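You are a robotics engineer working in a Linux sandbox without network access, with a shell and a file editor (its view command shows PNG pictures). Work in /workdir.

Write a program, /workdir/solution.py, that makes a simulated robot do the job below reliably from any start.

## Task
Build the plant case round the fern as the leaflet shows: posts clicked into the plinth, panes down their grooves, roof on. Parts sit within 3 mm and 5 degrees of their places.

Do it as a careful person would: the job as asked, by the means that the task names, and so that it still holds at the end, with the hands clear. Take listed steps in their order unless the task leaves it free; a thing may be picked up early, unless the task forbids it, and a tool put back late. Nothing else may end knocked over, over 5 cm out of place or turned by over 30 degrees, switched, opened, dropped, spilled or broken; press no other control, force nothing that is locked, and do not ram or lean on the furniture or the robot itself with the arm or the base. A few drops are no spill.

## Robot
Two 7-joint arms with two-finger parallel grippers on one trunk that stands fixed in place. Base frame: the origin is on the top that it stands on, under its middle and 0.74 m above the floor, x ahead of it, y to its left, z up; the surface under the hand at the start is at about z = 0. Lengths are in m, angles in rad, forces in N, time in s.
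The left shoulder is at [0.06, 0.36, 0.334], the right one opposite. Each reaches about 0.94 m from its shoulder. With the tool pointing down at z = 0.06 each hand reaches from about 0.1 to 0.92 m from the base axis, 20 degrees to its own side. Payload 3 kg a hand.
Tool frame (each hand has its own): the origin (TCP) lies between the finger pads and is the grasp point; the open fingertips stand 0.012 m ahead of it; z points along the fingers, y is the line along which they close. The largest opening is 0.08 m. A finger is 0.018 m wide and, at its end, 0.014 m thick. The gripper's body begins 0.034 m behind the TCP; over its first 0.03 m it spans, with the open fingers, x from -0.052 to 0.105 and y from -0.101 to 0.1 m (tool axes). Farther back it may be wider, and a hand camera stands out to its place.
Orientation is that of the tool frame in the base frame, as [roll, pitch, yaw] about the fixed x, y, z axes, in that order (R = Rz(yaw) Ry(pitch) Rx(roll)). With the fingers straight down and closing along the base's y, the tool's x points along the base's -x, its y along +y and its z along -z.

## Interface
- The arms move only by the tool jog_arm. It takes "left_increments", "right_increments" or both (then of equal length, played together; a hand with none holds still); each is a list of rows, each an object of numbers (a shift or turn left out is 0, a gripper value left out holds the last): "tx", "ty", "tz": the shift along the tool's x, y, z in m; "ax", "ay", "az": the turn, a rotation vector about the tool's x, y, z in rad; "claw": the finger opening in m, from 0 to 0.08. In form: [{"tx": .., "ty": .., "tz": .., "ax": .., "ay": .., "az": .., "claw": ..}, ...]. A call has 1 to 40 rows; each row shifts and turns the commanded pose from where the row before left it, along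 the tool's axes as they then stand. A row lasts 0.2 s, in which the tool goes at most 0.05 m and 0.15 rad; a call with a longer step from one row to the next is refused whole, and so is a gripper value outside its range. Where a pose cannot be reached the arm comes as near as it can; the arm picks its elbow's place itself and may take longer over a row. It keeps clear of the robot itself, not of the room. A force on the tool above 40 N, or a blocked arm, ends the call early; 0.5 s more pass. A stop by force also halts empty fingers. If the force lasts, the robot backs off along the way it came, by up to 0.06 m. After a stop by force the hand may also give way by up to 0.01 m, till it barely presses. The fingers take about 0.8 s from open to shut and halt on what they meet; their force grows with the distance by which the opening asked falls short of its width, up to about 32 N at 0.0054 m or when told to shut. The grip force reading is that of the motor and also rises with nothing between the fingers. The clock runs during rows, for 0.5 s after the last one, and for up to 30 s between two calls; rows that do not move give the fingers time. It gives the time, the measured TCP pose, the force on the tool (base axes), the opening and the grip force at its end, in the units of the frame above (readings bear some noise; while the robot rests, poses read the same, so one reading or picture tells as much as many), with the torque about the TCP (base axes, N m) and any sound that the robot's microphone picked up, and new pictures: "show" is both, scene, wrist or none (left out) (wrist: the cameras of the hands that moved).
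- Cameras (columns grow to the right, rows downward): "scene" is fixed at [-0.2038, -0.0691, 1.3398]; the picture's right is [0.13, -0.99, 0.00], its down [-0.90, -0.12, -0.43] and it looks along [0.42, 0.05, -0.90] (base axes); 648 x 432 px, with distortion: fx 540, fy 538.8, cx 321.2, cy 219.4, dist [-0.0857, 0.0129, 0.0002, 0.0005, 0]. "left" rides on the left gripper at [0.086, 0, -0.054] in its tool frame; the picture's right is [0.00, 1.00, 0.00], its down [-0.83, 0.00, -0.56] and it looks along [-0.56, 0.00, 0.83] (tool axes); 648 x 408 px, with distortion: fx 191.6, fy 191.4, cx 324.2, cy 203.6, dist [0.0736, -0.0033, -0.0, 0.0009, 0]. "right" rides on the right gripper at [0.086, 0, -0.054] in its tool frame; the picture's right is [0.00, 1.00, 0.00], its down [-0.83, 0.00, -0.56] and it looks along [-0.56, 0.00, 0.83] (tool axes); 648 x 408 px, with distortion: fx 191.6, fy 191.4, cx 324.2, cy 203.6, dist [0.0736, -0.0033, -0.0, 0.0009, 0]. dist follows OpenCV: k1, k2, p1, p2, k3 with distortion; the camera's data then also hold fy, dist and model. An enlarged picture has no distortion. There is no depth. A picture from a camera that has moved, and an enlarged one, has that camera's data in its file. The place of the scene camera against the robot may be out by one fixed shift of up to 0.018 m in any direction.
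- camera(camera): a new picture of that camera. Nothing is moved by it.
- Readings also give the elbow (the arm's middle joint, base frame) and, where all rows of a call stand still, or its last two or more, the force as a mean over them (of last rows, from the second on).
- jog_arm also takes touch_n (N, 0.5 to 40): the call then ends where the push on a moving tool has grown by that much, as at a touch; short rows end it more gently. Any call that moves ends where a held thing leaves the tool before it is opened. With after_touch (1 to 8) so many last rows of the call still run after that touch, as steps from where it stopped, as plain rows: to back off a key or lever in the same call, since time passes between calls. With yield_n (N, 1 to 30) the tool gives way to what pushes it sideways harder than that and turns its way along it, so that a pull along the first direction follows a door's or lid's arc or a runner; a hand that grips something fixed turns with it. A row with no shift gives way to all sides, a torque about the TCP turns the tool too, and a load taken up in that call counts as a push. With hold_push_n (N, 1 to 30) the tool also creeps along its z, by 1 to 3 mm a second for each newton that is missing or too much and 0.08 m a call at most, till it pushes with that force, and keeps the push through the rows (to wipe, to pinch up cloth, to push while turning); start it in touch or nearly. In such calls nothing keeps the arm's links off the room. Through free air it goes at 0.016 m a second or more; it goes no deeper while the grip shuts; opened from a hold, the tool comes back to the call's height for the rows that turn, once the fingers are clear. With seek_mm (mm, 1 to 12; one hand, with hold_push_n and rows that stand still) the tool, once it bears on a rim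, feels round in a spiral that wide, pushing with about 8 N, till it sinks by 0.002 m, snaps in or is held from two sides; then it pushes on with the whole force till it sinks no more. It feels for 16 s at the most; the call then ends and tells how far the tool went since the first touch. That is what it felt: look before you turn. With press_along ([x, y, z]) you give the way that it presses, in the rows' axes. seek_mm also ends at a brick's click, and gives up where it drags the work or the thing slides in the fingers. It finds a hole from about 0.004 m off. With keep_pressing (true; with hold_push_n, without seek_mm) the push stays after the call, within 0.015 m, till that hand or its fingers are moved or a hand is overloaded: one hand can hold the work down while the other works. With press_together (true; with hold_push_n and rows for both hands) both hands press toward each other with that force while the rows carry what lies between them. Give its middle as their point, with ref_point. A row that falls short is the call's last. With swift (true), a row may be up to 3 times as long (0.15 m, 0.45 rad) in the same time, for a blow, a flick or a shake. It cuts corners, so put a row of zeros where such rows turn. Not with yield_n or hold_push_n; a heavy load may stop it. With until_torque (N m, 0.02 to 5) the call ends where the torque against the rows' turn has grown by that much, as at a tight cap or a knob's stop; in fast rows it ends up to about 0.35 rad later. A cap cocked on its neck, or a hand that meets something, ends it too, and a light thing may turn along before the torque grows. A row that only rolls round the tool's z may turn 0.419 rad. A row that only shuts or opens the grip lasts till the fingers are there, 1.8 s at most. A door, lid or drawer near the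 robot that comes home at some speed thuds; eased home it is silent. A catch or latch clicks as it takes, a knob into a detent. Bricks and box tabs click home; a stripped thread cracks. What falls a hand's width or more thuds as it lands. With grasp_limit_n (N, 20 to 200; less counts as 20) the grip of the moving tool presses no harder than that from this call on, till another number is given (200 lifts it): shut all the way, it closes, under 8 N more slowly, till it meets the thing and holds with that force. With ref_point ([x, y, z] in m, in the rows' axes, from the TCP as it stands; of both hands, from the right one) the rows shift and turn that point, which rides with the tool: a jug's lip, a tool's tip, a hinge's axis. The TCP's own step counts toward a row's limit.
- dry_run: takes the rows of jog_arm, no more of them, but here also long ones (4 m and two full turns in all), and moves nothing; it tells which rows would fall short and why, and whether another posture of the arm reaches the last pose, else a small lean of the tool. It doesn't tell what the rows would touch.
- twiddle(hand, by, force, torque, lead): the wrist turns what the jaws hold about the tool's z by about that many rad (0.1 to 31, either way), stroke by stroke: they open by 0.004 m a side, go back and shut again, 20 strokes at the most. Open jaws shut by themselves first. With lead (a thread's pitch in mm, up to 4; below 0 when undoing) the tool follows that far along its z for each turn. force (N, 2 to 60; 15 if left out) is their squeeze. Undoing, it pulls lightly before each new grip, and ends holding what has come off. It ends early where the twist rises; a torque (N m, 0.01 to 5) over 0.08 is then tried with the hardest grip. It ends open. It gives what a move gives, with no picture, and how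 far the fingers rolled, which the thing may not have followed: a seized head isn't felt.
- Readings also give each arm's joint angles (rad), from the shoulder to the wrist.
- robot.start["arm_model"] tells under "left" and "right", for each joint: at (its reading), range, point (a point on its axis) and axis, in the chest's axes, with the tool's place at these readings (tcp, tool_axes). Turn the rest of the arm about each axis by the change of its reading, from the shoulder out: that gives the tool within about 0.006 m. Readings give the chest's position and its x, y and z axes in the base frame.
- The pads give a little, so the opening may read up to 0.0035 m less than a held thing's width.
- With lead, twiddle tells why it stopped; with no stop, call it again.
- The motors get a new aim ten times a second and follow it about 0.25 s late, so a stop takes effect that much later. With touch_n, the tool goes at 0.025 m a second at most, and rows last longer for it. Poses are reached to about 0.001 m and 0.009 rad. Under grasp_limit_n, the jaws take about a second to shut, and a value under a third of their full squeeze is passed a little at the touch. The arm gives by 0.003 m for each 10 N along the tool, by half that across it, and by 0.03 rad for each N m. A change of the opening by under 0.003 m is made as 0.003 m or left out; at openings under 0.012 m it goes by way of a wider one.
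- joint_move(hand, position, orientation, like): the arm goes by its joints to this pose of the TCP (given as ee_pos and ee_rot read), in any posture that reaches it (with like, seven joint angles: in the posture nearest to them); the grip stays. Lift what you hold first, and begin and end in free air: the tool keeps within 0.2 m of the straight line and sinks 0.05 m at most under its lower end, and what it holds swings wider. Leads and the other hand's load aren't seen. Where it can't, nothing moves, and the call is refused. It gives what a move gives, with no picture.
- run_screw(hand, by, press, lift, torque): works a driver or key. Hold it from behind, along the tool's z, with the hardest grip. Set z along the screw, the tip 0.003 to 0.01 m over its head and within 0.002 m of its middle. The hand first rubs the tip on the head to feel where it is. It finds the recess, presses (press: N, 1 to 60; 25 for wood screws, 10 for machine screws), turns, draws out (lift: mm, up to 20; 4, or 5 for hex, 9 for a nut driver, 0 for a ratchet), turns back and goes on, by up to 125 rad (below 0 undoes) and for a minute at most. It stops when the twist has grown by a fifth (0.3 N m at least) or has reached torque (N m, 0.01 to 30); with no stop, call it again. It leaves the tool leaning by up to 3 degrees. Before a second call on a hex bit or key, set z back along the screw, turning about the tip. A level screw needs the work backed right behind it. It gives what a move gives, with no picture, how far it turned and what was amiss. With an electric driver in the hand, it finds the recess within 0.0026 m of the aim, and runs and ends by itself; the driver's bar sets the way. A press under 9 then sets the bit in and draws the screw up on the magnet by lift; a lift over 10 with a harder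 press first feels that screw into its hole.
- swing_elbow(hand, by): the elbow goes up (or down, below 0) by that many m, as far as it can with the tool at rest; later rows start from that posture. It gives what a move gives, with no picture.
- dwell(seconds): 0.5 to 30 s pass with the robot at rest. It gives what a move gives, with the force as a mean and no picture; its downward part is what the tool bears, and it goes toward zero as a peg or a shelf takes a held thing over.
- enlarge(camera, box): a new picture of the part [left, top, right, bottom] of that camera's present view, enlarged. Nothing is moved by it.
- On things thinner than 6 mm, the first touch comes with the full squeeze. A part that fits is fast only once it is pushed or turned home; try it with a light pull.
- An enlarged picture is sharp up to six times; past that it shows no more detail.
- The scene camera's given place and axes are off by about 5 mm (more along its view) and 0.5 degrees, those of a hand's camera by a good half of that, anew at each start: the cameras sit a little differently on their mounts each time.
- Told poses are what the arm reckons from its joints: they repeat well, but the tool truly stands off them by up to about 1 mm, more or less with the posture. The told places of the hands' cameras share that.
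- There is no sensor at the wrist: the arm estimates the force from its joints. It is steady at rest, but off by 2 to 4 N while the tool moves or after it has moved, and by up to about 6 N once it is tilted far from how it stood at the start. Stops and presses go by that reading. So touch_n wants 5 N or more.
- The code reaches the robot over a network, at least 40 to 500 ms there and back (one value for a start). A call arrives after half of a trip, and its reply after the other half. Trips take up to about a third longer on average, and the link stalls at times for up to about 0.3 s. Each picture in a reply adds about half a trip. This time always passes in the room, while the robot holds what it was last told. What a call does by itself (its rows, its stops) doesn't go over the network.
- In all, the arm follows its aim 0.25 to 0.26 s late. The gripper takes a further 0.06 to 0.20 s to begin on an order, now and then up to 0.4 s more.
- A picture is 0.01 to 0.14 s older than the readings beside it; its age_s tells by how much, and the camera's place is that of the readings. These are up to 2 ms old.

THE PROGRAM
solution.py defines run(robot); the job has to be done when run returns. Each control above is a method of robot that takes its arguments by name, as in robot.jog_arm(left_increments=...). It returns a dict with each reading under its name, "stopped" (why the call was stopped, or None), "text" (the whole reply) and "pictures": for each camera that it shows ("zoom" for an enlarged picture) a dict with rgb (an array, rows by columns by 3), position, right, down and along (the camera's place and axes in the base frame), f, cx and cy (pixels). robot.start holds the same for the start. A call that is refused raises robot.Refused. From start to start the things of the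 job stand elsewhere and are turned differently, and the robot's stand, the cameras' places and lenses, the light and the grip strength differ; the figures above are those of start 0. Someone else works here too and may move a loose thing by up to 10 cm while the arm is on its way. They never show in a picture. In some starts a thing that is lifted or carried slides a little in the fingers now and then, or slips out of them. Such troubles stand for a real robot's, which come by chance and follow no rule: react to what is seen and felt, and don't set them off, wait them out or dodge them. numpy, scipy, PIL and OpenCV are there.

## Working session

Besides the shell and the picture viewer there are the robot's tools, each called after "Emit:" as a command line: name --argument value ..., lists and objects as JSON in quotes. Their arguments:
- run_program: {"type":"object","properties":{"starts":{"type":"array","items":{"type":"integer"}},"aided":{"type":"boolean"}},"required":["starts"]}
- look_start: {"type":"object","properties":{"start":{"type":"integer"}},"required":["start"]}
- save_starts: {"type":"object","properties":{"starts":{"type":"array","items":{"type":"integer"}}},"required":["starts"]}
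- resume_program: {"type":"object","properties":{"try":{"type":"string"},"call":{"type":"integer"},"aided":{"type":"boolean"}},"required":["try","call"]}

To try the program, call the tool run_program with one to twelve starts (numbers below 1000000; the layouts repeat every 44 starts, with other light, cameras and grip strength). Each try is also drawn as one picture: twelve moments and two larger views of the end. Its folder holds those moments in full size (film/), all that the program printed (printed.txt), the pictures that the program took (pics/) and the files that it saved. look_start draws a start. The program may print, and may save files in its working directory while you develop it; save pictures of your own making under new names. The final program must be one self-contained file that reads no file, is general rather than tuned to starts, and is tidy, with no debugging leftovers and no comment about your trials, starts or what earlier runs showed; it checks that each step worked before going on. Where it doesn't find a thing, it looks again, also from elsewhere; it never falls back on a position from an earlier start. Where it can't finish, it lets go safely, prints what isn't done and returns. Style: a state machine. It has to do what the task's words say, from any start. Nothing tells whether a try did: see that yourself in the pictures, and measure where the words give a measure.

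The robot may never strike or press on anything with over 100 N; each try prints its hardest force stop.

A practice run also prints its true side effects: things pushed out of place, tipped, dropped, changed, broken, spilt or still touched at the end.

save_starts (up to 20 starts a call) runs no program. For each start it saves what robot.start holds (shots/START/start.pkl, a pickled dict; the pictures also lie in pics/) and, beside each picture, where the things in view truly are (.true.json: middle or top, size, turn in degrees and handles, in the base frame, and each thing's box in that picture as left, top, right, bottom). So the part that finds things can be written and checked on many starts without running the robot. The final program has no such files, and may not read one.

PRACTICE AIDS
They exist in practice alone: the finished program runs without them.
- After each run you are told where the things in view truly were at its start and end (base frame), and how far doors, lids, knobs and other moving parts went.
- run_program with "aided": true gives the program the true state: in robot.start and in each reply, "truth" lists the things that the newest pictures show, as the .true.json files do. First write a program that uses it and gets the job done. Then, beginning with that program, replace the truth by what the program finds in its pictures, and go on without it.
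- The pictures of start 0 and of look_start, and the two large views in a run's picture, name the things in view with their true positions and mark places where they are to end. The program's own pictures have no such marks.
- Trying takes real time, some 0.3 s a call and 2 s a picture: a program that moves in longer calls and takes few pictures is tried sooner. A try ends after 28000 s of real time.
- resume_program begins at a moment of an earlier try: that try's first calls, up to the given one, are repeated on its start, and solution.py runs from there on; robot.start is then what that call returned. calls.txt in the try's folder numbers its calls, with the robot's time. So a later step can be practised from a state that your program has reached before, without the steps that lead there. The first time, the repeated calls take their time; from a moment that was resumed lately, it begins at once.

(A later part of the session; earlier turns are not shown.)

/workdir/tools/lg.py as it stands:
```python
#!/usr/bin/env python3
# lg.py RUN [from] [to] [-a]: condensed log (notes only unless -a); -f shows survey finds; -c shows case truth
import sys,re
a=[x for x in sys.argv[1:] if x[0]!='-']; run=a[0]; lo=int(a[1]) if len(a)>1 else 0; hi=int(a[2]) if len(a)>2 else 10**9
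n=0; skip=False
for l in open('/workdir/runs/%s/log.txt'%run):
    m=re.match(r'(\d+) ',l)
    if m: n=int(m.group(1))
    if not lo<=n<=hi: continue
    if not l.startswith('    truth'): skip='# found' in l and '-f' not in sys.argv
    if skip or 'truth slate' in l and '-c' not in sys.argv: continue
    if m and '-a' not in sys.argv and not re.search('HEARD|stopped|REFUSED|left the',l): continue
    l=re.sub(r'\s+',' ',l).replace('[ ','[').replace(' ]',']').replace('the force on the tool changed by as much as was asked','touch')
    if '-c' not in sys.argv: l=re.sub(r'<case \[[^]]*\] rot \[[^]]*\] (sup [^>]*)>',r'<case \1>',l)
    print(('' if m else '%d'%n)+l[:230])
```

Emit:
run_program --starts '[133,138,139,146,148,165,175,136,156,173,174,134]' --aided true

```text
start 133: the program ran to its end; ended at 941 s after 441 calls; force stops 0; side effects: none; picture: runs/037_start133/film.png
truly, at the start (base frame, m): slate plinth middle [0.385, -0.036, 0.015], turned 32.0 degrees; long pane middle [0.488, -0.325, 0.075], turned -90.0 degrees; short pane middle [0.323, -0.325, 0.075], turned -90.0 degrees; short pane middle [0.378, -0.325, 0.075], turned -90.0 degrees; long pane middle [0.433, -0.325, 0.075], turned -90.0 degrees; hipped roof middle [0.407, 0.324, 0.047], turned -18.0 degrees; corner post middle [0.258, 0.394, 0.087], turned -95.0 degrees; corner post middle [0.252, 0.324, 0.087], turned -95.0 degrees; corner post middle [0.247, 0.254, 0.087], turned -95.0 degrees; corner post middle [0.241, 0.184, 0.087], turned -95.0 degrees; case leaflet middle [0.64, -0.02, 0.133], turned -90.0 degrees; right case parts board middle [0.37, -0.325, 0.019], turned -90.0 degrees; left case parts board middle [0.354, 0.281, 0.014], turned -95.0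 degrees; potted snake plant middle [0.653, 0.535, 0.289], turned 90.0 degrees
truly, at the end (base frame, m): slate plinth middle [0.385, -0.036, 0.015], turned 32.0 degrees; potted button fern middle [0.385, -0.038, 0.073], turned -17.0 degrees; long pane middle [0.353, 0.015, 0.088], turned 32.0 degrees; short pane middle [0.453, 0.006, 0.088], turned -58.0 degrees; short pane middle [0.318, -0.079, 0.088], turned -58.0 degrees; long pane middle [0.417, -0.088, 0.088], turned -148.0 degrees; hipped roof middle [0.385, -0.037, 0.188], turned -148.0 degrees; corner post middle [0.349, -0.13, 0.082], turned -58.0 degrees; corner post middle [0.285, -0.028, 0.082], turned 33.0 degrees; corner post middle [0.485, -0.044, 0.082], turned 123.0 degrees; corner post middle [0.421, 0.057, 0.082], turned -147.0 degrees
truly, parts that move: brown carton right top flap turns from 90 (shut) to 0 (open) degrees: -0 at the start, -0 to -0 on the way, -0 at the end
take: the fern did not come up
push: the left arm has no free way
push: the fern lay too tight for a grip
the fern is laid aside for a new grip
the case is built
t 940.9 calls 441 cpu 166 MB 433

start 138: the program ran to its end; ended at 596 s after 374 calls; force stops 0; side effects: none; picture: runs/037_start138/film.png
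truly, at the start (base frame, m): slate plinth middle [0.394, -0.068, 0.015], turned 173.0 degrees; potted button fern middle [0.158, -0.23, 0.027], turned 75.0 degrees; long pane middle [0.489, -0.375, 0.075], turned -90.0 degrees; short pane middle [0.324, -0.375, 0.075], turned -90.0 degrees; short pane middle [0.379, -0.375, 0.075], turned -90.0 degrees; long pane middle [0.434, -0.375, 0.075], turned -90.0 degrees; hipped roof middle [0.378, 0.175, 0.047], turned 169.0 degrees; corner post middle [0.238, 0.338, 0.087], turned -87.0 degrees; corner post middle [0.241, 0.269, 0.087], turned -87.0 degrees; corner post middle [0.244, 0.199, 0.087], turned -87.0 degrees; corner post middle [0.248, 0.129, 0.087], turned -87.0 degrees; case leaflet middle [0.648, -0.089, 0.133], turned -90.0 degrees; right case parts board middle [0.37, -0.375, 0.019], turned -90.0 degrees; potted snake plant middle [0.652, 0.485, 0.289], turned 90.0 degrees; left case parts board middle [0.348, 0.238, 0.014], turned -87.0 degrees
truly, at the end (base frame, m): slate plinth middle [0.393, -0.068, 0.015], turned 173.0 degrees; potted button fern middle [0.393, -0.068, 0.073], turned 57.0 degrees; long pane middle [0.401, -0.009, 0.088], turned -7.0 degrees; short pane middle [0.473, -0.078, 0.088], turned -97.0 degrees; short pane middle [0.315, -0.06, 0.088], turned -97.0 degrees; long pane middle [0.387, -0.129, 0.088], turned -7.0 degrees; hipped roof middle [0.394, -0.069, 0.188], turned 173.0 degrees; corner post middle [0.307, -0.119, 0.082], turned 174.0 degrees; corner post middle [0.321, 0.001, 0.082], turned 173.0 degrees; corner post middle [0.48, -0.018, 0.082], turned -96.0 degrees; corner post middle [0.466, -0.137, 0.082], turned -7.0 degrees
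the fern is laid aside for a new grip
take: the roof did not come up
the case is built
t 596.0 calls 374 cpu 91 MB 400

start 139: the program ran to its end; ended at 611 s after 363 calls; force stops 0; side effects: none; picture: runs/037_start139/film.png
truly, at the start (base frame, m): slate plinth middle [0.389, -0.081, 0.015], turned 163.0 degrees; potted button fern middle [0.152, -0.202, 0.027], turned -90.0 degrees; long pane middle [0.488, -0.375, 0.075], turned -90.0 degrees; short pane middle [0.323, -0.375, 0.075], turned -90.0 degrees; short pane middle [0.378, -0.375, 0.075], turned -90.0 degrees; long pane middle [0.433, -0.375, 0.075], turned -90.0 degrees; hipped roof middle [0.394, 0.287, 0.047], turned 1.0 degrees; corner post middle [0.251, 0.348, 0.087], turned -93.0 degrees; corner post middle [0.247, 0.278, 0.087], turned -93.0 degrees; corner post middle [0.243, 0.208, 0.087], turned -93.0 degrees; corner post middle [0.24, 0.138, 0.087], turned -93.0 degrees; right case parts board middle [0.37, -0.375, 0.019], turned -90.0 degrees; potted snake plant middle [0.653, 0.485, 0.289], turned 90.0 degrees; case leaflet middle [0.64, -0.07, 0.133], turned -90.0 degrees; left case parts board middle [0.35, 0.238, 0.014], turned -93.0 degrees; yellow cloth middle [0.448, 0.548, 0.025], its own corners [[0.516, 0.612, 0.001], [0.461, 0.528, 0.001], [0.366, 0.416, 0.001], [0.409, 0.641, 0.004]], 25% lying open
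truly, at the end (base frame, m): slate plinth middle [0.389, -0.081, 0.015], turned 163.0 degrees; potted button fern middle [0.39, -0.082, 0.073], turned 25.0 degrees; long pane middle [0.406, -0.024, 0.088], turned -17.0 degrees; short pane middle [0.466, -0.105, 0.088], turned -107.0 degrees; short pane middle [0.313, -0.059, 0.088], turned -107.0 degrees; long pane middle [0.372, -0.139, 0.088], turned -17.0 degrees; hipped roof middle [0.39, -0.082, 0.188], turned -17.0 degrees; corner post middle [0.295, -0.116, 0.082], turned 164.0 degrees; corner post middle [0.483, -0.047, 0.082], turned 73.0 degrees; corner post middle [0.33, -0.001, 0.082], turned 163.0 degrees; corner post middle [0.448, -0.162, 0.082], turned 163.0 degrees
the fern is laid aside for a new grip
the case is built
t 610.9 calls 363 cpu 92 MB 427

start 146: the program ran to its end; ended at 562 s after 326 calls; force stops 0; side effects: none; picture: runs/037_start146/film.png
truly, at the start (base frame, m): slate plinth middle [0.339, 0.02, 0.015], turned -114.0 degrees; potted button fern middle [0.136, -0.202, 0.027], turned -97.0 degrees; long pane middle [0.488, -0.275, 0.075], turned -90.0 degrees; short pane middle [0.323, -0.275, 0.075], turned -90.0 degrees; short pane middle [0.378, -0.275, 0.075], turned -90.0 degrees; long pane middle [0.433, -0.275, 0.075], turned -90.0 degrees; hipped roof middle [0.396, 0.337, 0.047], turned 109.0 degrees; corner post middle [0.253, 0.44, 0.087], turned -92.0 degrees; corner post middle [0.252, 0.37, 0.087], turned -92.0 degrees; corner post middle [0.25, 0.3, 0.087], turned -92.0 degrees; corner post middle [0.248, 0.23, 0.087], turned -92.0 degrees; potted snake plant middle [0.653, 0.585, 0.289], turned 90.0 degrees; case leaflet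 middle [0.644, 0.058, 0.133], turned -90.0 degrees; right case parts board middle [0.37, -0.275, 0.019], turned -90.0 degrees; left case parts board middle [0.356, 0.332, 0.014], turned -92.0 degrees; yellow cloth middle [0.448, 0.648, 0.025], its own corners [[0.516, 0.712, 0.001], [0.461, 0.628, 0.001], [0.366, 0.516, 0.001], [0.409, 0.741, 0.004]], 25% lying open
truly, at the end (base frame, m): slate plinth middle [0.338, 0.02, 0.015], turned -114.0 degrees; potted button fern middle [0.337, 0.022, 0.073], turned -140.0 degrees; long pane middle [0.392, -0.004, 0.088], turned -114.0 degrees; short pane middle [0.306, -0.053, 0.088], turned -24.0 degrees; short pane middle [0.371, 0.093, 0.088], turned -24.0 degrees; long pane middle [0.282, 0.045, 0.088], turned -114.0 degrees; hipped roof middle [0.339, 0.02, 0.188], turned 66.0 degrees; corner post middle [0.36, -0.077, 0.082], turned -114.0 degrees; corner post middle [0.251, -0.028, 0.082], turned 66.0 degrees; corner post middle [0.316, 0.118, 0.082], turned 156.0 degrees; corner post middle [0.425, 0.069, 0.082], turned -114.0 degrees
the fern is laid aside for a new grip
the case is built
t 562.2 calls 326 cpu 87 MB 432

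start 148: the program ran to its end; ended at 533 s after 324 calls; force stops 0; side effects: none; picture: runs/037_start148/film.png
truly, at the start (base frame, m): slate plinth middle [0.313, -0.048, 0.015], turned -4.0 degrees; potted button fern middle [0.29, -0.155, 0.037], turned 2.0 degrees; long pane middle [0.488, -0.375, 0.075], turned -90.0 degrees; short pane middle [0.323, -0.375, 0.075], turned -90.0 degrees; short pane middle [0.378, -0.375, 0.075], turned -90.0 degrees; long pane middle [0.433, -0.375, 0.075], turned -90.0 degrees; hipped roof middle [0.367, 0.233, 0.047], turned -178.0 degrees; corner post middle [0.237, 0.347, 0.087], turned -86.0 degrees; corner post middle [0.242, 0.277, 0.087], turned -86.0 degrees; corner post middle [0.247, 0.208, 0.087], turned -86.0 degrees; corner post middle [0.251, 0.138, 0.087], turned -86.0 degrees; case leaflet middle [0.64, -0.07, 0.133], turned -90.0 degrees; left case parts board middle [0.349, 0.249, 0.014], turned -86.0 degrees; right case parts board middle [0.37, -0.375, 0.019], turned -90.0 degrees; potted snake plant middle [0.653, 0.485, 0.289], turned 90.0 degrees; yellow cloth middle [0.448, 0.548, 0.025], its own corners [[0.516, 0.612, 0.001], [0.461, 0.528, 0.001], [0.366, 0.416, 0.001], [0.409, 0.641, 0.004]], 25% lying open
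truly, at the end (base frame, m): slate plinth middle [0.313, -0.048, 0.015], turned -4.0 degrees; potted button fern middle [0.313, -0.047, 0.073], turned 53.0 degrees; long pane middle [0.309, -0.108, 0.088], turned -4.0 degrees; short pane middle [0.392, -0.054, 0.088], turned -94.0 degrees; short pane middle [0.233, -0.043, 0.088], turned -94.0 degrees; long pane middle [0.317, 0.012, 0.088], turned -4.0 degrees; hipped roof middle [0.313, -0.047, 0.188], turned 176.0 degrees; corner post middle [0.237, 0.017, 0.082], turned -4.0 degrees; corner post middle [0.397, 0.006, 0.082], turned 86.0 degrees; corner post middle [0.229, -0.102, 0.082], turned -4.0 degrees; corner post middle [0.388, -0.114, 0.082], turned -94.0 degrees
the case is built
t 532.9 calls 324 cpu 82 MB 407

start 165: the program ran to its end; ended at 567 s after 329 calls; force stops 0; side effects: none; picture: runs/037_start165/film.png
truly, at the start (base frame, m): slate plinth middle [0.323, -0.084, 0.015], turned 65.0 degrees; potted button fern middle [0.128, -0.126, 0.027], turned -82.0 degrees; long pane middle [0.488, -0.375, 0.075], turned -90.0 degrees; short pane middle [0.323, -0.375, 0.075], turned -90.0 degrees; short pane middle [0.378, -0.375, 0.075], turned -90.0 degrees; long pane middle [0.433, -0.375, 0.075], turned -90.0 degrees; hipped roof middle [0.39, 0.239, 0.047], turned 47.0 degrees; corner post middle [0.246, 0.342, 0.087], turned -89.0 degrees; corner post middle [0.248, 0.272, 0.087], turned -89.0 degrees; corner post middle [0.249, 0.202, 0.087], turned -89.0 degrees; corner post middle [0.251, 0.132, 0.087], turned -89.0 degrees; case leaflet middle [0.646, -0.082, 0.133], turned -91.0 degrees; right case parts board middle [0.37, -0.375, 0.019], turned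 -90.0 degrees; potted snake plant middle [0.653, 0.485, 0.289], turned 90.0 degrees; left case parts board middle [0.353, 0.239, 0.014], turned -89.0 degrees
truly, at the end (base frame, m): slate plinth middle [0.323, -0.085, 0.015], turned 65.0 degrees; potted button fern middle [0.322, -0.084, 0.073], turned -97.0 degrees; long pane middle [0.378, -0.11, 0.088], turned 65.0 degrees; short pane middle [0.289, -0.157, 0.088], turned -26.0 degrees; short pane middle [0.359, -0.012, 0.088], turned -25.0 degrees; long pane middle [0.269, -0.058, 0.088], turned -115.0 degrees; hipped roof middle [0.324, -0.085, 0.188], turned 64.0 degrees; corner post middle [0.235, -0.131, 0.082], turned 65.0 degrees; corner post middle [0.304, 0.013, 0.082], turned 155.0 degrees; corner post middle [0.412, -0.038, 0.082], turned 155.0 degrees; corner post middle [0.343, -0.183, 0.082], turned -115.0 degrees
the fern is laid aside for a new grip
the case is built
t 567.0 calls 329 cpu 82 MB 376

start 175: the program ran to its end; ended at 529 s after 326 calls; force stops 0; side effects: none; picture: runs/037_start175/film.png
truly, at the start (base frame, m): slate plinth middle [0.316, -0.065, 0.015], turned 161.0 degrees; potted button fern middle [0.12, -0.234, 0.027], turned 95.0 degrees; long pane middle [0.488, -0.375, 0.075], turned -90.0 degrees; short pane middle [0.323, -0.375, 0.075], turned -90.0 degrees; short pane middle [0.378, -0.375, 0.075], turned -90.0 degrees; long pane middle [0.433, -0.375, 0.075], turned -90.0 degrees; hipped roof middle [0.391, 0.33, 0.047], turned -5.0 degrees; corner post middle [0.248, 0.348, 0.087], turned -91.0 degrees; corner post middle [0.247, 0.278, 0.087], turned -91.0 degrees; corner post middle [0.246, 0.208, 0.087], turned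 -91.0 degrees; corner post middle [0.245, 0.138, 0.087], turned -91.0 degrees; case leaflet middle [0.641, 0.025, 0.133], turned -89.0 degrees; right case parts board middle [0.37, -0.375, 0.019], turned -90.0 degrees; potted snake plant middle [0.653, 0.485, 0.289], turned 90.0 degrees; left case parts board middle [0.352, 0.242, 0.014], turned -91.0 degrees
truly, at the end (base frame, m): slate plinth middle [0.316, -0.065, 0.015], turned 161.0 degrees; potted button fern middle [0.315, -0.064, 0.073], turned 135.0 degrees; long pane middle [0.335, -0.009, 0.088], turned -19.0 degrees; short pane middle [0.391, -0.092, 0.088], turned -109.0 degrees; short pane middle [0.24, -0.039, 0.088], turned -109.0 degrees; long pane middle [0.296, -0.122, 0.088], turned -20.0 degrees; hipped roof middle [0.316, -0.065, 0.188], turned -19.0 degrees; corner post middle [0.26, 0.018, 0.082], turned -19.0 degrees; corner post middle [0.411, -0.035, 0.082], turned 71.0 degrees; corner post middle [0.221, -0.095, 0.082], turned -19.0 degrees; corner post middle [0.372, -0.148, 0.082], turned -109.0 degrees
the fern is laid aside for a new grip
the case is built
t 529.2 calls 326 cpu 83 MB 389

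start 136: the program ran to its end; ended at 534 s after 314 calls; force stops 0; side effects: none; picture: runs/037_start136/film.png
truly, at the start (base frame, m): slate plinth middle [0.361, 0.068, 0.015], turned -86.0 degrees; long pane middle [0.489, -0.225, 0.075], turned -90.0 degrees; short pane middle [0.324, -0.225, 0.075], turned -90.0 degrees; short pane middle [0.379, -0.225, 0.075], turned -90.0 degrees; long pane middle [0.434, -0.225, 0.075], turned -90.0 degrees; hipped roof middle [0.396, 0.32, 0.047], turned -97.0 degrees; corner post middle [0.257, 0.505, 0.087], turned -89.0 degrees; corner post middle [0.258, 0.435, 0.087], turned -89.0 degrees; corner post middle [0.259, 0.365, 0.087], turned -89.0 degrees; corner post middle [0.26, 0.295, 0.087], turned -89.0 degrees; case leaflet middle [0.64, 0.08, 0.133], turned -90.0 degrees; left case parts board middle [0.363, 0.402, 0.014], turned -89.0 degrees; potted snake plant middle [0.652, 0.635, 0.289], turned 90.0 degrees; yellow cloth middle [0.447, 0.698, 0.025], its own corners [[0.515, 0.763, 0.001], [0.461, 0.678, 0.001], [0.366, 0.566, 0.001], [0.409, 0.791, 0.004]], 25% lying open
truly, at the end (base frame, m): slate plinth middle [0.36, 0.068, 0.015], turned -86.0 degrees; potted button fern middle [0.361, 0.068, 0.073], turned 50.0 degrees; long pane middle [0.42, 0.072, 0.088], turned -86.0 degrees; short pane middle [0.366, -0.012, 0.088], turned 4.0 degrees; short pane middle [0.355, 0.147, 0.088], turned 4.0 degrees; long pane middle [0.301, 0.064, 0.088], turned -86.0 degrees; hipped roof middle [0.361, 0.068, 0.188], turned -86.0 degrees; corner post middle [0.426, -0.008, 0.082], turned -87.0 degrees; corner post middle [0.306, -0.016, 0.082], turned 94.0 degrees; corner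 post middle [0.295, 0.144, 0.082], turned -86.0 degrees; corner post middle [0.415, 0.152, 0.082], turned -176.0 degrees
the case is built
t 533.5 calls 314 cpu 80 MB 388

start 156: the program crashed; ended at 555 s after 400 calls; force stops 0; side effects: none; picture: runs/037_start156/film.png
truly, at the start (base frame, m): slate plinth middle [0.367, -0.039, 0.015], turned -86.0 degrees; potted button fern middle [0.066, -0.172, 0.051], turned -71.0 degrees; long pane middle [0.439, -0.325, 0.075], turned -90.0 degrees; short pane middle [0.274, -0.325, 0.075], turned -90.0 degrees; short pane middle [0.329, -0.325, 0.075], turned -90.0 degrees; long pane middle [0.384, -0.325, 0.075], turned -90.0 degrees; hipped roof middle [0.424, 0.323, 0.047], turned 146.0 degrees; corner post middle [0.215, 0.39, 0.087], turned -90.0 degrees; corner post middle [0.215, 0.32, 0.087], turned -90.0 degrees; corner post middle [0.215, 0.25, 0.087], turned -90.0 degrees; corner post middle [0.215, 0.18, 0.087], turned -90.0 degrees; case leaflet middle [0.59, -0.02, 0.133], turned -90.0 degrees; right case parts board middle [0.32, -0.325, 0.019], turned -90.0 degrees; potted snake plant middle [0.602, 0.535, 0.289], turned 90.0 degrees; left case parts board middle [0.32, 0.285, 0.014], turned -90.0 degrees
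truly, at the end (base frame, m): slate plinth middle [0.366, -0.039, 0.015], turned -86.0 degrees; potted button fern middle [0.366, -0.038, 0.073], turned -127.0 degrees; long pane middle [0.439, -0.325, 0.075], turned -90.0 degrees; short pane middle [0.274, -0.325, 0.075], turned -90.0 degrees; short pane middle [0.329, -0.325, 0.075], turned -90.0 degrees; long pane middle [0.384, -0.325, 0.075], turned -90.0 degrees; hipped roof middle [0.424, 0.323, 0.047], turned 146.0 degrees; corner post middle [0.227, 0.534, 0.009], turned 68.0 degrees; corner post middle [0.301, 0.037, 0.082], turned 96.0 degrees; corner post middle [0.432, -0.114, 0.082], turned -175.0 degrees; corner post middle [0.421, 0.045, 0.082], turned -86.0 degrees; right case parts board middle [0.32, -0.325, 0.019], turned -90.0 degrees; case leaflet middle [0.59, -0.02, 0.133], turned -90.0 degrees
the left arm was stopped on its way
the left arm was stopped on its way
back_out: the post does not go in
carry_over: the left arm was stopped on its way
push: no arm can take the post
push: no arm can take the post
Traceback (most recent call last):
  File "solution.py", line 2076, in run
    j.run(); import resource; print('t',r.last['t'],'calls',r.n,'cpu %.0f'%time.process_time(),'MB',resource.getrusage(0).ru_maxrss//1024)
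    ~~~~~^^
  File "solution.py", line 1282, in run
    state = state()
  File "solution.py", line 1605, in push
    ways = list(self.pushes(part, self.obstacles(part) + self.columns + boards))
  File "solution.py", line 1595, in pushes
    touch = line[block_distance(line, own) < 0.009][-1] + UP * 0.012
            ~~~~~~~~~~~~~~~~~~~~~~~~~~~~~~~~~~~~~~~^^^^
IndexError: index -1 is out of bounds for axis 0 with size 0

start 173: the program ran to its end; ended at 759 s after 373 calls; force stops 0; side effects: none; picture: runs/037_start173/film.png
truly, at the start (base frame, m): slate plinth middle [0.383, -0.048, 0.015], turned 163.0 degrees; potted button fern middle [0.224, -0.339, 0.06], turned 113.0 degrees; long pane middle [0.489, -0.375, 0.075], turned -90.0 degrees; short pane middle [0.324, -0.375, 0.075], turned -90.0 degrees; short pane middle [0.379, -0.375, 0.075], turned -90.0 degrees; long pane middle [0.434, -0.375, 0.075], turned -90.0 degrees; hipped roof middle [0.438, 0.291, 0.047], turned -75.0 degrees; corner post middle [0.254, 0.356, 0.087], turned -92.0 degrees; corner post middle [0.252, 0.286, 0.087], turned -92.0 degrees; corner post middle [0.249, 0.216, 0.087], turned -92.0 degrees; corner post middle [0.247, 0.146, 0.087], turned -92.0 degrees; case leaflet middle [0.64, -0.07, 0.133], turned -90.0 degrees; left case parts board middle [0.355, 0.247, 0.014], turned -92.0 degrees; right case parts board middle [0.37, -0.375, 0.019], turned -90.0 degrees; potted snake plant middle [0.652, 0.485, 0.289], turned 90.0 degrees
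truly, at the end (base frame, m): slate plinth middle [0.383, -0.048, 0.015], turned 163.0 degrees; potted button fern middle [0.383, -0.048, 0.073], turned 150.0 degrees; long pane middle [0.366, -0.106, 0.088], turned -17.0 degrees; short pane middle [0.459, -0.071, 0.088], turned -107.0 degrees; short pane middle [0.307, -0.024, 0.088], turned -107.0 degrees; long pane middle [0.402, 0.009, 0.088], turned -17.0 degrees; hipped roof middle [0.384, -0.047, 0.188], turned -17.0 degrees; corner post middle [0.289, -0.081, 0.082], turned 163.0 degrees; corner post middle [0.325, 0.033, 0.082], turned 163.0 degrees; corner post middle [0.478, -0.014, 0.082], turned 73.0 degrees; corner post middle [0.442, -0.129, 0.082], turned -18.0 degrees
take: the fern did not come up
carry_over: the left arm was stopped on its way
the case is built
t 759.1 calls 368 cpu 100 MB 407

start 174: the program ran to its end; ended at 570 s after 330 calls; force stops 0; side effects: none; picture: runs/037_start174/film.png
truly, at the start (base frame, m): slate plinth middle [0.329, -0.017, 0.015], turned 83.0 degrees; potted button fern middle [0.101, -0.216, 0.051], turned -135.0 degrees; long pane middle [0.488, -0.325, 0.075], turned -90.0 degrees; short pane middle [0.323, -0.325, 0.075], turned -90.0 degrees; short pane middle [0.378, -0.325, 0.075], turned -90.0 degrees; long pane middle [0.433, -0.325, 0.075], turned -90.0 degrees; hipped roof middle [0.392, 0.339, 0.047], turned -148.0 degrees; corner post middle [0.251, 0.384, 0.087], turned -90.0 degrees; corner post middle [0.251, 0.314, 0.087], turned -90.0 degrees; corner post middle [0.25, 0.244, 0.087], turned -90.0 degrees; corner post middle [0.249, 0.174, 0.087], turned -90.0 degrees; case leaflet middle [0.643, -0.021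, 0.133], turned -89.0 degrees; potted snake plant middle [0.653, 0.535, 0.289], turned 90.0 degrees; left case parts board middle [0.355, 0.278, 0.014], turned -90.0 degrees; right case parts board middle [0.37, -0.325, 0.019], turned -90.0 degrees
truly, at the end (base frame, m): slate plinth middle [0.329, -0.017, 0.015], turned 83.0 degrees; potted button fern middle [0.329, -0.017, 0.073], turned -179.0 degrees; long pane middle [0.269, -0.01, 0.088], turned -97.0 degrees; short pane middle [0.319, -0.096, 0.088], turned -7.0 degrees; short pane middle [0.339, 0.062, 0.088], turned -7.0 degrees; long pane middle [0.389, -0.025, 0.088], turned -97.0 degrees; hipped roof middle [0.33, -0.016, 0.188], turned -97.0 degrees; corner post middle [0.378, -0.104, 0.082], turned -97.0 degrees; corner post middle [0.259, -0.089, 0.082], turned 83.0 degrees; corner post middle [0.279, 0.07, 0.082], turned 173.0 degrees; corner post middle [0.398, 0.055, 0.082], turned -97.0 degrees
sight: the fern is not where it was seen
the right arm has no free way
the case is built
t 570.4 calls 330 cpu 108 MB 437

start 134: the program ran to its end; ended at 782 s after 408 calls; force stops 0; side effects: none; picture: runs/037_start134/film.png
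truly, at the start (base frame, m): slate plinth middle [0.355, -0.043, 0.015], turned 179.0 degrees; potted button fern middle [0.234, -0.143, 0.027], turned 14.0 degrees; long pane middle [0.488, -0.375, 0.075], turned -90.0 degrees; short pane middle [0.323, -0.375, 0.075], turned -90.0 degrees; short pane middle [0.378, -0.375, 0.075], turned -90.0 degrees; long pane middle [0.433, -0.375, 0.075], turned -90.0 degrees; hipped roof middle [0.358, 0.301, 0.047], turned -89.0 degrees; corner post middle [0.239, 0.341, 0.087], turned -85.0 degrees; corner post middle [0.246, 0.271, 0.087], turned -85.0 degrees; corner post middle [0.252, 0.201, 0.087], turned -85.0 degrees; corner post middle [0.258, 0.132, 0.087], turned -85.0 degrees; case leaflet middle [0.644, -0.074, 0.133], turned -89.0 degrees; left case parts board middle [0.353, 0.245, 0.014], turned -85.0 degrees; potted snake plant middle [0.653, 0.485, 0.289], turned 90.0 degrees; right case parts board middle [0.37, -0.375, 0.019], turned -90.0 degrees
truly, at the end (base frame, m): slate plinth middle [0.355, -0.043, 0.015], turned 179.0 degrees; potted button fern middle [0.355, -0.042, 0.073], turned 122.0 degrees; long pane middle [0.356, 0.017, 0.088], turned 0.0 degrees; short pane middle [0.435, -0.045, 0.088], turned -91.0 degrees; short pane middle [0.275, -0.043, 0.088], turned -91.0 degrees; long pane middle [0.355, -0.103, 0.088], turned 0.0 degrees; hipped roof middle [0.355, -0.042, 0.188], turned -1.0 degrees; corner post middle [0.274, -0.102, 0.082], turned 179.0 degrees; corner post middle [0.276, 0.018, 0.082], turned 179.0 degrees; corner post middle [0.436, 0.016, 0.082], turned 89.0 degrees; corner post middle [0.434, -0.104, 0.082], turned -1.0 degrees
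the fern does not sit well
the fern does not sit well
the case is built
t 782.3 calls 408 cpu 98 MB 409
```

```bash
cd /workdir; grep -n '^!!' runs/037_start156/log.txt; python3 tools/lg.py 037_start156 | grep -v "^[0-9]* truth" | grep -E '!!|REFUSED|HEARD|stopped|plan|pressed' | cut -c1-230 | head -70
```

```text
135:!! the left arm was stopped on its way
148:!! the left arm was stopped on its way
419:!! back_out: the post does not go in
617:!! carry_over: the left arm was stopped on its way
694:!! push: no arm can take the post
774:!! push: no arm can take the post
31 # plan fern left 14.0945 [0. 0. 76.] rot [180. 0. 180.] 
34 approach joint_move REFUSED it found no way there; nothing moved {'position': array([0.06, -0.17, 0.15]), 'like': array([0.35, 0.7 , 1.23, 2.22, -0.91, 0.88, 0.34])} from [0.42 0.29 0.79 2.08 -0.5 0.99 0.66] 
35 approach joint_move REFUSED it found no way there; nothing moved {'position': array([0.06, -0.17, 0.15]), 'like': array([0.35, 0.7 , 1.23, 2.22, -0.91, 0.88, 0.34])} from [0.38 0.5 1.02 2.15 -0.7 0.94 0.5] 
35!! the left arm was stopped on its way 
35 # plan fern left 14.2947 [0. 0. 81.] rot [180. -22. 180.] 
40 approach joint_move REFUSED it found no way there; nothing moved {'position': array([0.06, -0.17, 0.24]), 'like': array([-0.07, 0.87, 1.59, 2.39, -0.95, 0.72, -3.37])} from [0.1 0.62 1.3 2.39 -0.87 0.98 -2.14] 
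41 approach joint_move REFUSED it found no way there; nothing moved {'position': array([0.06, -0.17, 0.24]), 'like': array([-0.07, 0.87, 1.59, 2.39, -0.95, 0.72, -3.37])} from [0.01 0.74 1.44 2.39 -0.91 0.85 -2.76] 
41 approach joint_move REFUSED it found no way there; nothing moved {'position': array([0.07, -0.15, 0.2]), 'like': array([-0.03, 0.81, 1.51, 2.39, -0.93, 0.78, -3.06])} from [0.01 0.74 1.44 2.39 -0.91 0.85 -2.76] 
42 approach joint_move REFUSED it found no way there; nothing moved {'position': array([0.06, -0.17, 0.24]), 'like': array([-0.07, 0.87, 1.59, 2.39, -0.95, 0.72, -3.37])} from [-0.03 0.84 1.52 2.38 -0.97 0.81 -3.03] 
42!! the left arm was stopped on its way 
42 # plan fern right 14.7606 [0. 0. 83.] rot [180. -42. 180.] 
62 enter jog right t 130.9 [0.3678, -0.0391, 0.1043] [3.141, -0.733, -3.077] F [-0.7, 2.8, 1.3] o 0.0492 {'touch_n': 6, 'e': '0.7 0.0 2.3'} stopped in row 7 (right hand): touch 
69 # plan post right 1.2145 [0. 0. 122.] rot [180. 0. 180.] 
89 click jog right t 170.9 [0.4226, 0.0459, 0.1295] [3.138, 0.004, -1.502] F [0.4, 1.7, 1.2] o 0.018 {'touch_n': 18, 'e': '0.3 0.7 11.3'} stopped in row 8 (right hand): touch 
90 click jog right t 172.8 [0.4223, 0.0461, 0.1279] [3.14, 0.005, -1.502] F [-2.0, -2.5, 1.5] o 0.018 {'touch_n': 26, 'e': '-0.0 0.9 14.4'} stopped in row 7 (right hand): touch HEARD snap 
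94 # plan post right 1.1519 [0. 0. 122.] rot [180. -20. 180.] 
114 click jog right t 211.4 [0.4313, -0.1156, 0.1287] [3.138, -0.372, 0.072] F [3.3, -2.5, -0.6] o 0.018 {'touch_n': 18, 'e': '1.1 -1.2 11.1'} stopped in row 7 (right hand): touch HEARD snap 
118 # plan post right 3.5004 [0. 0. 124.] rot [180. -40. 180.] 
138 enter jog right t 250.4 [0.3004, 0.0363, 0.1462] [3.137, -0.754, 0.063] F [1.5, 0.1, 2.6] o 0.018 {'touch_n': 6, 'e': '-0.1 -0.6 9.3'} stopped in row 4 (right hand): touch 
150 enter jog right t 262.7 [0.301, 0.0387, 0.146] [3.124, -0.758, 0.072] F [0.6, -0.9, 3.9] o 0.018 {'touch_n': 6, 'e': '0.4 0.6 9.3'} stopped in row 4 (right hand): touch 
160 enter jog right t 273.8 [0.3006, 0.0375, 0.146] [3.124, -0.756, 0.072] F [0.0, -1.1, 4.2] o 0.018 {'touch_n': 6, 'e': '0.5 0.3 8.7'} stopped in row 5 (right hand): touch 
161 click jog right t 275.2 [0.3004, 0.0378, 0.1459] [3.119, -0.759, 0.073] F [0.7, 0.5, 3.3] o 0.018 {'touch_n': 18, 'e': '0.3 0.6 15.9'} stopped in row 4 (right hand): touch 
162 click jog right t 276.8 [0.2998, 0.0374, 0.1457] [3.114, -0.764, 0.079] F [2.2, -0.2, 3.2] o 0.018 {'touch_n': 26, 'e': '-0.3 0.2 15.8'} stopped in row 5 (right hand): touch 
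163 click jog right t 278.7 [0.3002, 0.0376, 0.1452] [3.116, -0.766, 0.077] F [1.0, 0.6, 4.8] o 0.018 {'touch_n': 32, 'e': '0.1 0.4 15.5'} stopped in row 7 (right hand): touch 
163 # pressed 0.0133 
179 enter jog right t 293.7 [0.3002, 0.0384, 0.1451] [3.12, -0.749, 0.073] F [0.6, -0.4, 1.6] o 0.018 {'touch_n': 6, 'e': '1.6 -0.2 8.5'} stopped in row 5 (right hand): touch 
191 enter jog right t 306.2 [0.2993, 0.0388, 0.145] [3.128, -0.766, 0.07] F [1.1, -1.3, 2.9] o 0.018 {'touch_n': 6, 'e': '1.7 0.4 7.7'} stopped in row 4 (right hand): touch 
211 enter jog right t 323.7 [0.2993, 0.0363, 0.1448] [3.121, -0.764, 0.072] F [0.4, -0.3, 4.4] o 0.018 {'touch_n': 6, 'e': '1.6 -0.1 8.1'} stopped in row 5 (right hand): touch 
214!! back_out: the post does not go in 
251 enter jog right t 384.8 [0.3048, 0.0354, 0.145] [3.089, -0.613, 0.108] F [1.9, 0.5, 2.4] o 0.018 {'touch_n': 6, 'e': '0.6 -0.1 9.0'} stopped in row 5 (right hand): touch 
275 enter jog right t 404.7 [0.2981, 0.0363, 0.1449] [3.089, -0.618, 0.103] F [1.1, 0.9, 3.4] o 0.018 {'touch_n': 6, 'e': '0.2 1.0 8.9'} stopped in row 5 (right hand): touch 
298 enter jog right t 424.2 [0.3052, 0.0382, 0.1441] [3.137, -0.74, 0.077] F [0.1, -0.7, 2.1] o 0.018 {'touch_n': 6, 'e': '1.2 1.0 8.6'} stopped in row 5 (right hand): touch 
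324 click jog right t 448.9 [0.3025, 0.0364, 0.1307] [3.135, -0.764, 0.096] F [4.0, -0.7, 3.5] o 0.018 {'touch_n': 18, 'e': '1.2 2.0 11.1'} stopped in row 7 (right hand): touch HEARD snap 
328 # plan post left 4.4166 [0. 0. 124.] rot [180. -40. 180.] 
338 carry_over joi left t 469.7 [0.3106, 0.3933, 0.2334] [3.021, -0.627, 2.871] F [-2.4, 2.1, -0.5] o 0.0 {'e': '-165.1 240.5 -193.4'} stopped (left hand): the held thing left the tool 
338!! carry_over: the left arm was stopped on its way 
354!! push: no arm can take the post 
373!! push: no arm can take the post 
```

View /workdir/runs/037_start156/film.png

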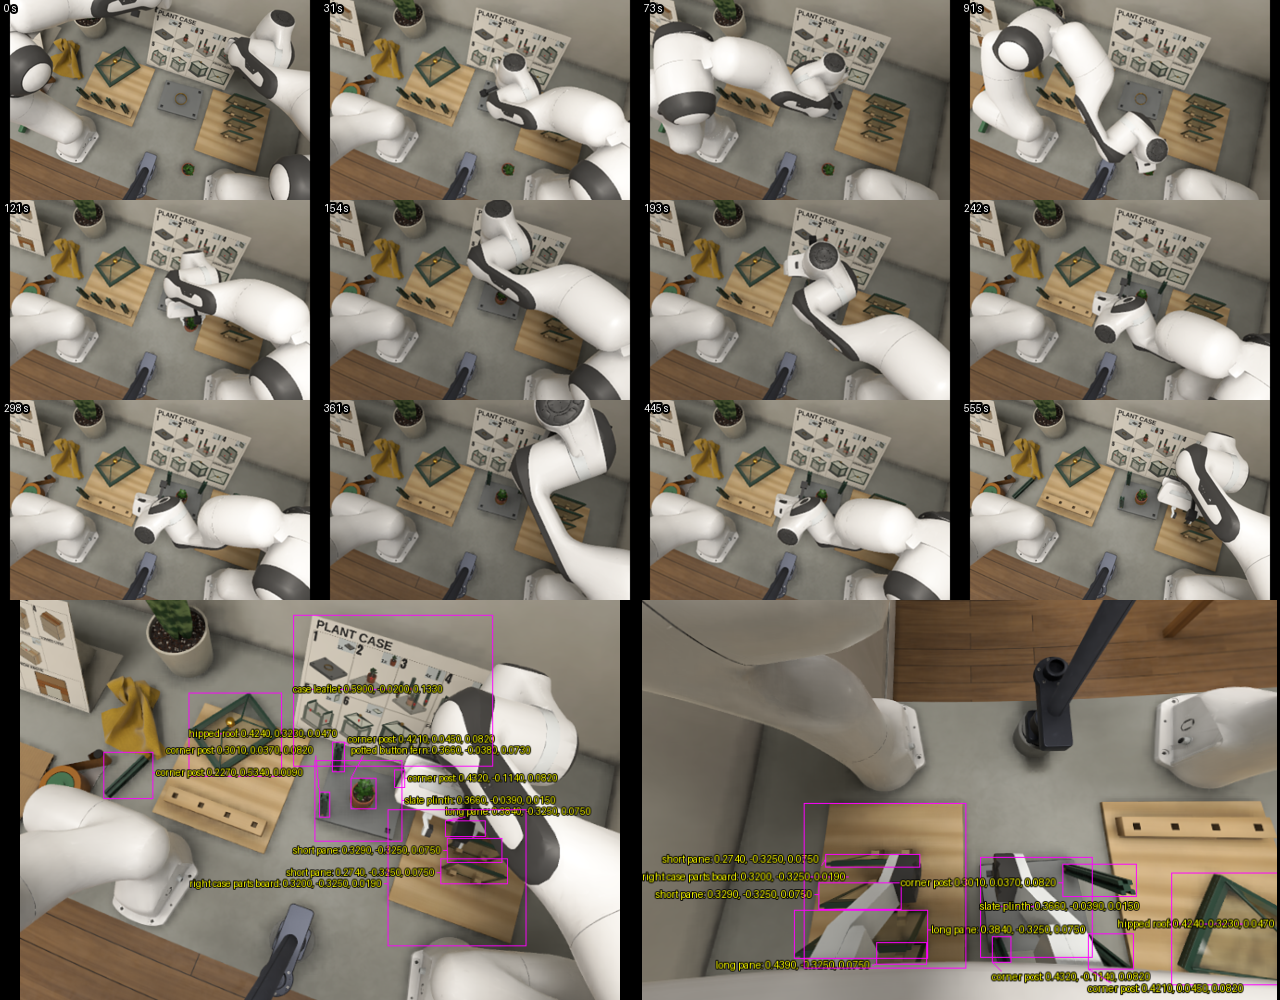

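```bash
cd /workdir && python3 tools/lg.py 037_start156 118 200 -c | grep -vE "REFUSED|truth slate" | sed 's/<case \[\([^]]*\)\] rot \[\([^]]*\)\]/<case \1|\2/' | cut -c1-210 | head -48; python3 tools/lg.py 037_start156 300 340 | cut -c1-200 | tail -22
```

```text
118 # check <case 365.1 -39.6 0.7|0.05 0.08 93.94 sup 0.59/74> <post [428.9 -115.4 7.5] rot [-0.01 -0.45 -175.88] sup 0.62/56> [1.6 0. -0.3] rot [-0.09 -0.4 0.19] 
118 truth corner post [0.432, -0.115, 0.082] yaw -176.0 tilt 0 mine-true [-2.5 -0.4 0.5] yaw -175.9 tilt 0.4 
118 # plan post right 3.5004 [0. 0. 124.] rot [180. -40. 180.] 
121 # sight <post [214.2 319.9 11.2] rot [0.02 0.17 0.07] sup 0.68/0> 
121 truth corner post [0.215, 0.32, 0.087] yaw -90.0 tilt 0 mine-true [-0.6 -0.2 -0.8] yaw 0.1 tilt 0.2 
128 # both <case 364.5 -39.2 0.2|0.03 0.03 93.71 sup 0.59/45> <post held [-83.6 -0.3 91.6] rot [179.67 42.44 179.89] sup 0.23/27> 
128 truth corner post [0.298, 0.037, 0.252] yaw 94.0 tilt 0 mine-true [-0.2 -0.9 0.7] yaw -176.0 tilt 2.6 
132 # both <case 365.2 -39.2 0.4|-0. 0.11 93.68 sup 0.57/66> <post held [-84.9 -0.8 90.4] rot [179.59 43.23 -179.98] sup 0.24/41> 
132 truth corner post [0.3, 0.037, 0.103] yaw 94.0 tilt 2 mine-true [-1.2 -0.4 0.1] yaw -176.1 tilt 0.9 
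137 # hover <post held [-84.9 -0.8 90.4] rot [179.59 43.23 -179.98] sup 0.24/41> [-0.2642 -0.5397 -0.6] 
137 truth corner post [0.301, 0.036, 0.1] yaw 94.0 tilt 3 mine-true [-1. -0. 0.7] yaw -176.6 tilt 0.2 
138 enter jog right t 250.4 [0.3004, 0.0363, 0.1462] [3.137, -0.754, 0.063] F [1.5, 0.1, 2.6] o 0.018 {'touch_n': 6, 'e': '-0.1 -0.6 9.3'} stopped in row 4 (right hand): touch 
138 # entered 0.0001 
144 # both <case 365. -39. 0.1|0. 0.12 93.61 sup 0.58/67> <post held [-85.3 -1.2 90.] rot [179.11 43.53 179.76] sup 0.26/42> 
144 truth corner post [0.301, 0.037, 0.103] yaw 94.0 tilt 3 mine-true [-1.1 -0.2 -0.3] yaw -175.9 tilt 0.1 
149 # hover <post held [-85.3 -1.2 90.] rot [179.11 43.53 179.76] sup 0.26/42> [0.7414 0.737 -0.7674] 
149 truth corner post [0.302, 0.038, 0.1] yaw 93.0 tilt 3 mine-true [-0.9 -0.2 0.1] yaw -176.5 tilt 0.2 
150 enter jog right t 262.7 [0.301, 0.0387, 0.146] [3.124, -0.758, 0.072] F [0.6, -0.9, 3.9] o 0.018 {'touch_n': 6, 'e': '0.4 0.6 9.3'} stopped in row 4 (right hand): touch 
150 # entered -0.0000 
156 # both <case 364.8 -39.4 0.7|0.05 -0.03 93.8 sup 0.59/67> <post held [-85.5 -0.8 90.] rot [179.12 43.63 179.69] sup 0.27/42> 
156 truth corner post [0.302, 0.037, 0.103] yaw 93.0 tilt 3 mine-true [-1.2 -0.7 -0.2] yaw -176.4 tilt 0.3 
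159 # hover <post held [-85.5 -0.8 90.] rot [179.12 43.63 179.69] sup 0.27/42> [-0.0316 -0.1849 -0.4636] 
159 truth corner post [0.302, 0.037, 0.101] yaw 93.0 tilt 3 mine-true [-1.1 -0.6 0.3] yaw -176.4 tilt 0.3 
160 enter jog right t 273.8 [0.3006, 0.0375, 0.146] [3.124, -0.756, 0.072] F [0.0, -1.1, 4.2] o 0.018 {'touch_n': 6, 'e': '0.5 0.3 8.7'} stopped in row 5 (right hand): touch 
160 # entered 0.0009 
161 click jog right t 275.2 [0.3004, 0.0378, 0.1459] [3.119, -0.759, 0.073] F [0.7, 0.5, 3.3] o 0.018 {'touch_n': 18, 'e': '0.3 0.6 15.9'} stopped in row 4 (right hand): touch 
162 click jog right t 276.8 [0.2998, 0.0374, 0.1457] [3.114, -0.764, 0.079] F [2.2, -0.2, 3.2] o 0.018 {'touch_n': 26, 'e': '-0.3 0.2 15.8'} stopped in row 5 (right hand): touch 
163 click jog right t 278.7 [0.3002, 0.0376, 0.1452] [3.116, -0.766, 0.077] F [1.0, 0.6, 4.8] o 0.018 {'touch_n': 32, 'e': '0.1 0.4 15.5'} stopped in row 7 (right hand): touch 
163 # pressed 0.0133 
169 # both <case 364.9 -39.2 0.4|0.03 0.06 93.75 sup 0.59/65> <post held [-83.9 -0.6 91.5] rot [179.12 42.56 179.44] sup 0.27/42> 
169 truth corner post [0.301, 0.037, 0.104] yaw 93.0 tilt 4 mine-true [-0.4 -1.1 -0.6] yaw -176.2 tilt 1.2 
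173 # both <case 365.4 -39.2 0.2|-0.02 0.1 93.71 sup 0.60/67> <post held [-84.8 -0.9 90.5] rot [179.18 43.08 179.68] sup 0.27/41> 
173 truth corner post [0.302, 0.037, 0.104] yaw 93.0 tilt 2 mine-true [-0.9 -0.3 -0.5] yaw -176.4 tilt 0.8 
178 # hover <post held [-84.8 -0.9 90.5] rot [179.18 43.08 179.68] sup 0.27/41> [0.1416 0.6615 -0.5085] 
178 truth corner post [0.301, 0.038, 0.101] yaw 93.0 tilt 3 mine-true [-1.3 -0.2 -0.5] yaw -176.4 tilt 0.3 
179 enter jog right t 293.7 [0.3002, 0.0384, 0.1451] [3.12, -0.749, 0.073] F [0.6, -0.4, 1.6] o 0.018 {'touch_n': 6, 'e': '1.6 -0.2 8.5'} stopped in row 5 (right hand): touch 
179 # entered 0.0010 
185 # both <case 364.9 -39.2 0.3|0.03 0.04 93.79 sup 0.60/67> <post held [-85.5 -1.1 90.] rot [179.29 43.87 180.] sup 0.27/42> 
185 truth corner post [0.303, 0.038, 0.103] yaw 94.0 tilt 3 mine-true [-1.1 -0.9 -0.6] yaw -176.6 tilt 1.0 
190 # hover <post held [-85.5 -1.1 90.] rot [179.29 43.87 180.] sup 0.27/42> [-0.2166 0.6467 -0.7757] 
190 truth corner post [0.3, 0.039, 0.101] yaw 94.0 tilt 3 mine-true [-0.6 -0.9 -0.5] yaw -176.6 tilt 0.1 
191 enter jog right t 306.2 [0.2993, 0.0388, 0.145] [3.128, -0.766, 0.07] F [1.1, -1.3, 2.9] o 0.018 {'touch_n': 6, 'e': '1.7 0.4 7.7'} stopped in row 4 (right hand): touch 
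191 # entered 0.0015 
197 # both <case 364.8 -39.2 0.4|0.06 0.03 93.77 sup 0.60/66> <post held [-84.6 -0.8 91.] rot [178.39 42.88 178.54] sup 0.28/41> 
197 truth corner post [0.302, 0.037, 0.104] yaw 94.0 tilt 4 mine-true [-0.2 -0.4 -1.2] yaw -175.1 tilt 1.2 
305 # both <case sup 0.59/62> <post held [-75.2 -1.5 98.] rot [-179.53 36.8 -178.42] sup 0.20/34> 
305 truth corner post [0.302, 0.038, 0.104] yaw 94.0 tilt 0 mine-true [5.2 1. -0.3] yaw -177.0 tilt 5.6 
309 # both <case sup 0.53/58> <post held [-75.3 2. 98.] rot [-178.92 36.81 -179.99] sup 0.27/31> 
309 truth corner post [0.295, 0.036, 0.105] yaw 95.0 tilt 6 mine-true [5.3 -0.6 -1.3] yaw -174.9 tilt 1.7 
313 # both <case sup 0.54/57> <post held [-75.8 -0.3 97.6] rot [-179. 37.02 -178.43] sup 0.25/31> 
313 truth corner post [0.296, 0.038, 0.105] yaw 94.0 tilt 6 mine-true [5.1 0.2 -1.1] yaw -177.7 tilt 1.1 
317 # both <case sup 0.57/63> <post held [-87.3 -0.8 87.9] rot [-178.96 43.77 -178.38] sup 0.38/29> 
317 truth corner post [0.297, 0.037, 0.104] yaw 95.0 tilt 6 mine-true [-1.8 0.1 -0.] yaw -176.2 tilt 6.8 
322 # hover <post held [-87.3 -0.8 87.9] rot [-178.96 43.77 -178.38] sup 0.38/29> [0.2304 -0.5928 0.1775] 
322 truth corner post [0.301, 0.036, 0.102] yaw 95.0 tilt 1 mine-true [-1.2 -0.6 -0.9] yaw -176.2 tilt 0.3 
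323 # entered 0.0095 
324 click jog right t 448.9 [0.3025, 0.0364, 0.1307] [3.135, -0.764, 0.096] F [4.0, -0.7, 3.5] o 0.018 {'touch_n': 18, 'e': '1.2 2.0 11.1'} stopped in row 7 (right hand): touch HEARD snap 
328 # check <case sup 0.63/65> <post [298.7 36.3 7.1] rot [0.06 -0. -174.81] sup 0.68/53> [-0. -0. -0.6] rot [0.02 0.01 0.97] 
328 truth corner post [0.301, 0.037, 0.082] yaw 96.0 tilt 0 mine-true [-2.3 -0.6 0.1] yaw -174.8 tilt 0.1 
328 # plan post left 4.4166 [0. 0. 124.] rot [180. -40. 180.] 
333 # sight <post [214. 390.7 11.3] rot [0.12 0.42 0.22] sup 0.63/0> 
333 truth corner post [0.215, 0.39, 0.087] yaw -90.0 tilt 0 mine-true [-0.5 0.6 -0.7] yaw 0.2 tilt 0.4 
338 carry_over joi left t 469.7 [0.3106, 0.3933, 0.2334] [3.021, -0.627, 2.871] F [-2.4, 2.1, -0.5] o 0.0 {'e': '-165.1 240.5 -193.4'} stopped (left hand): the held thing left the tool 
338!! carry_over: the left arm was stopped on its way 
```

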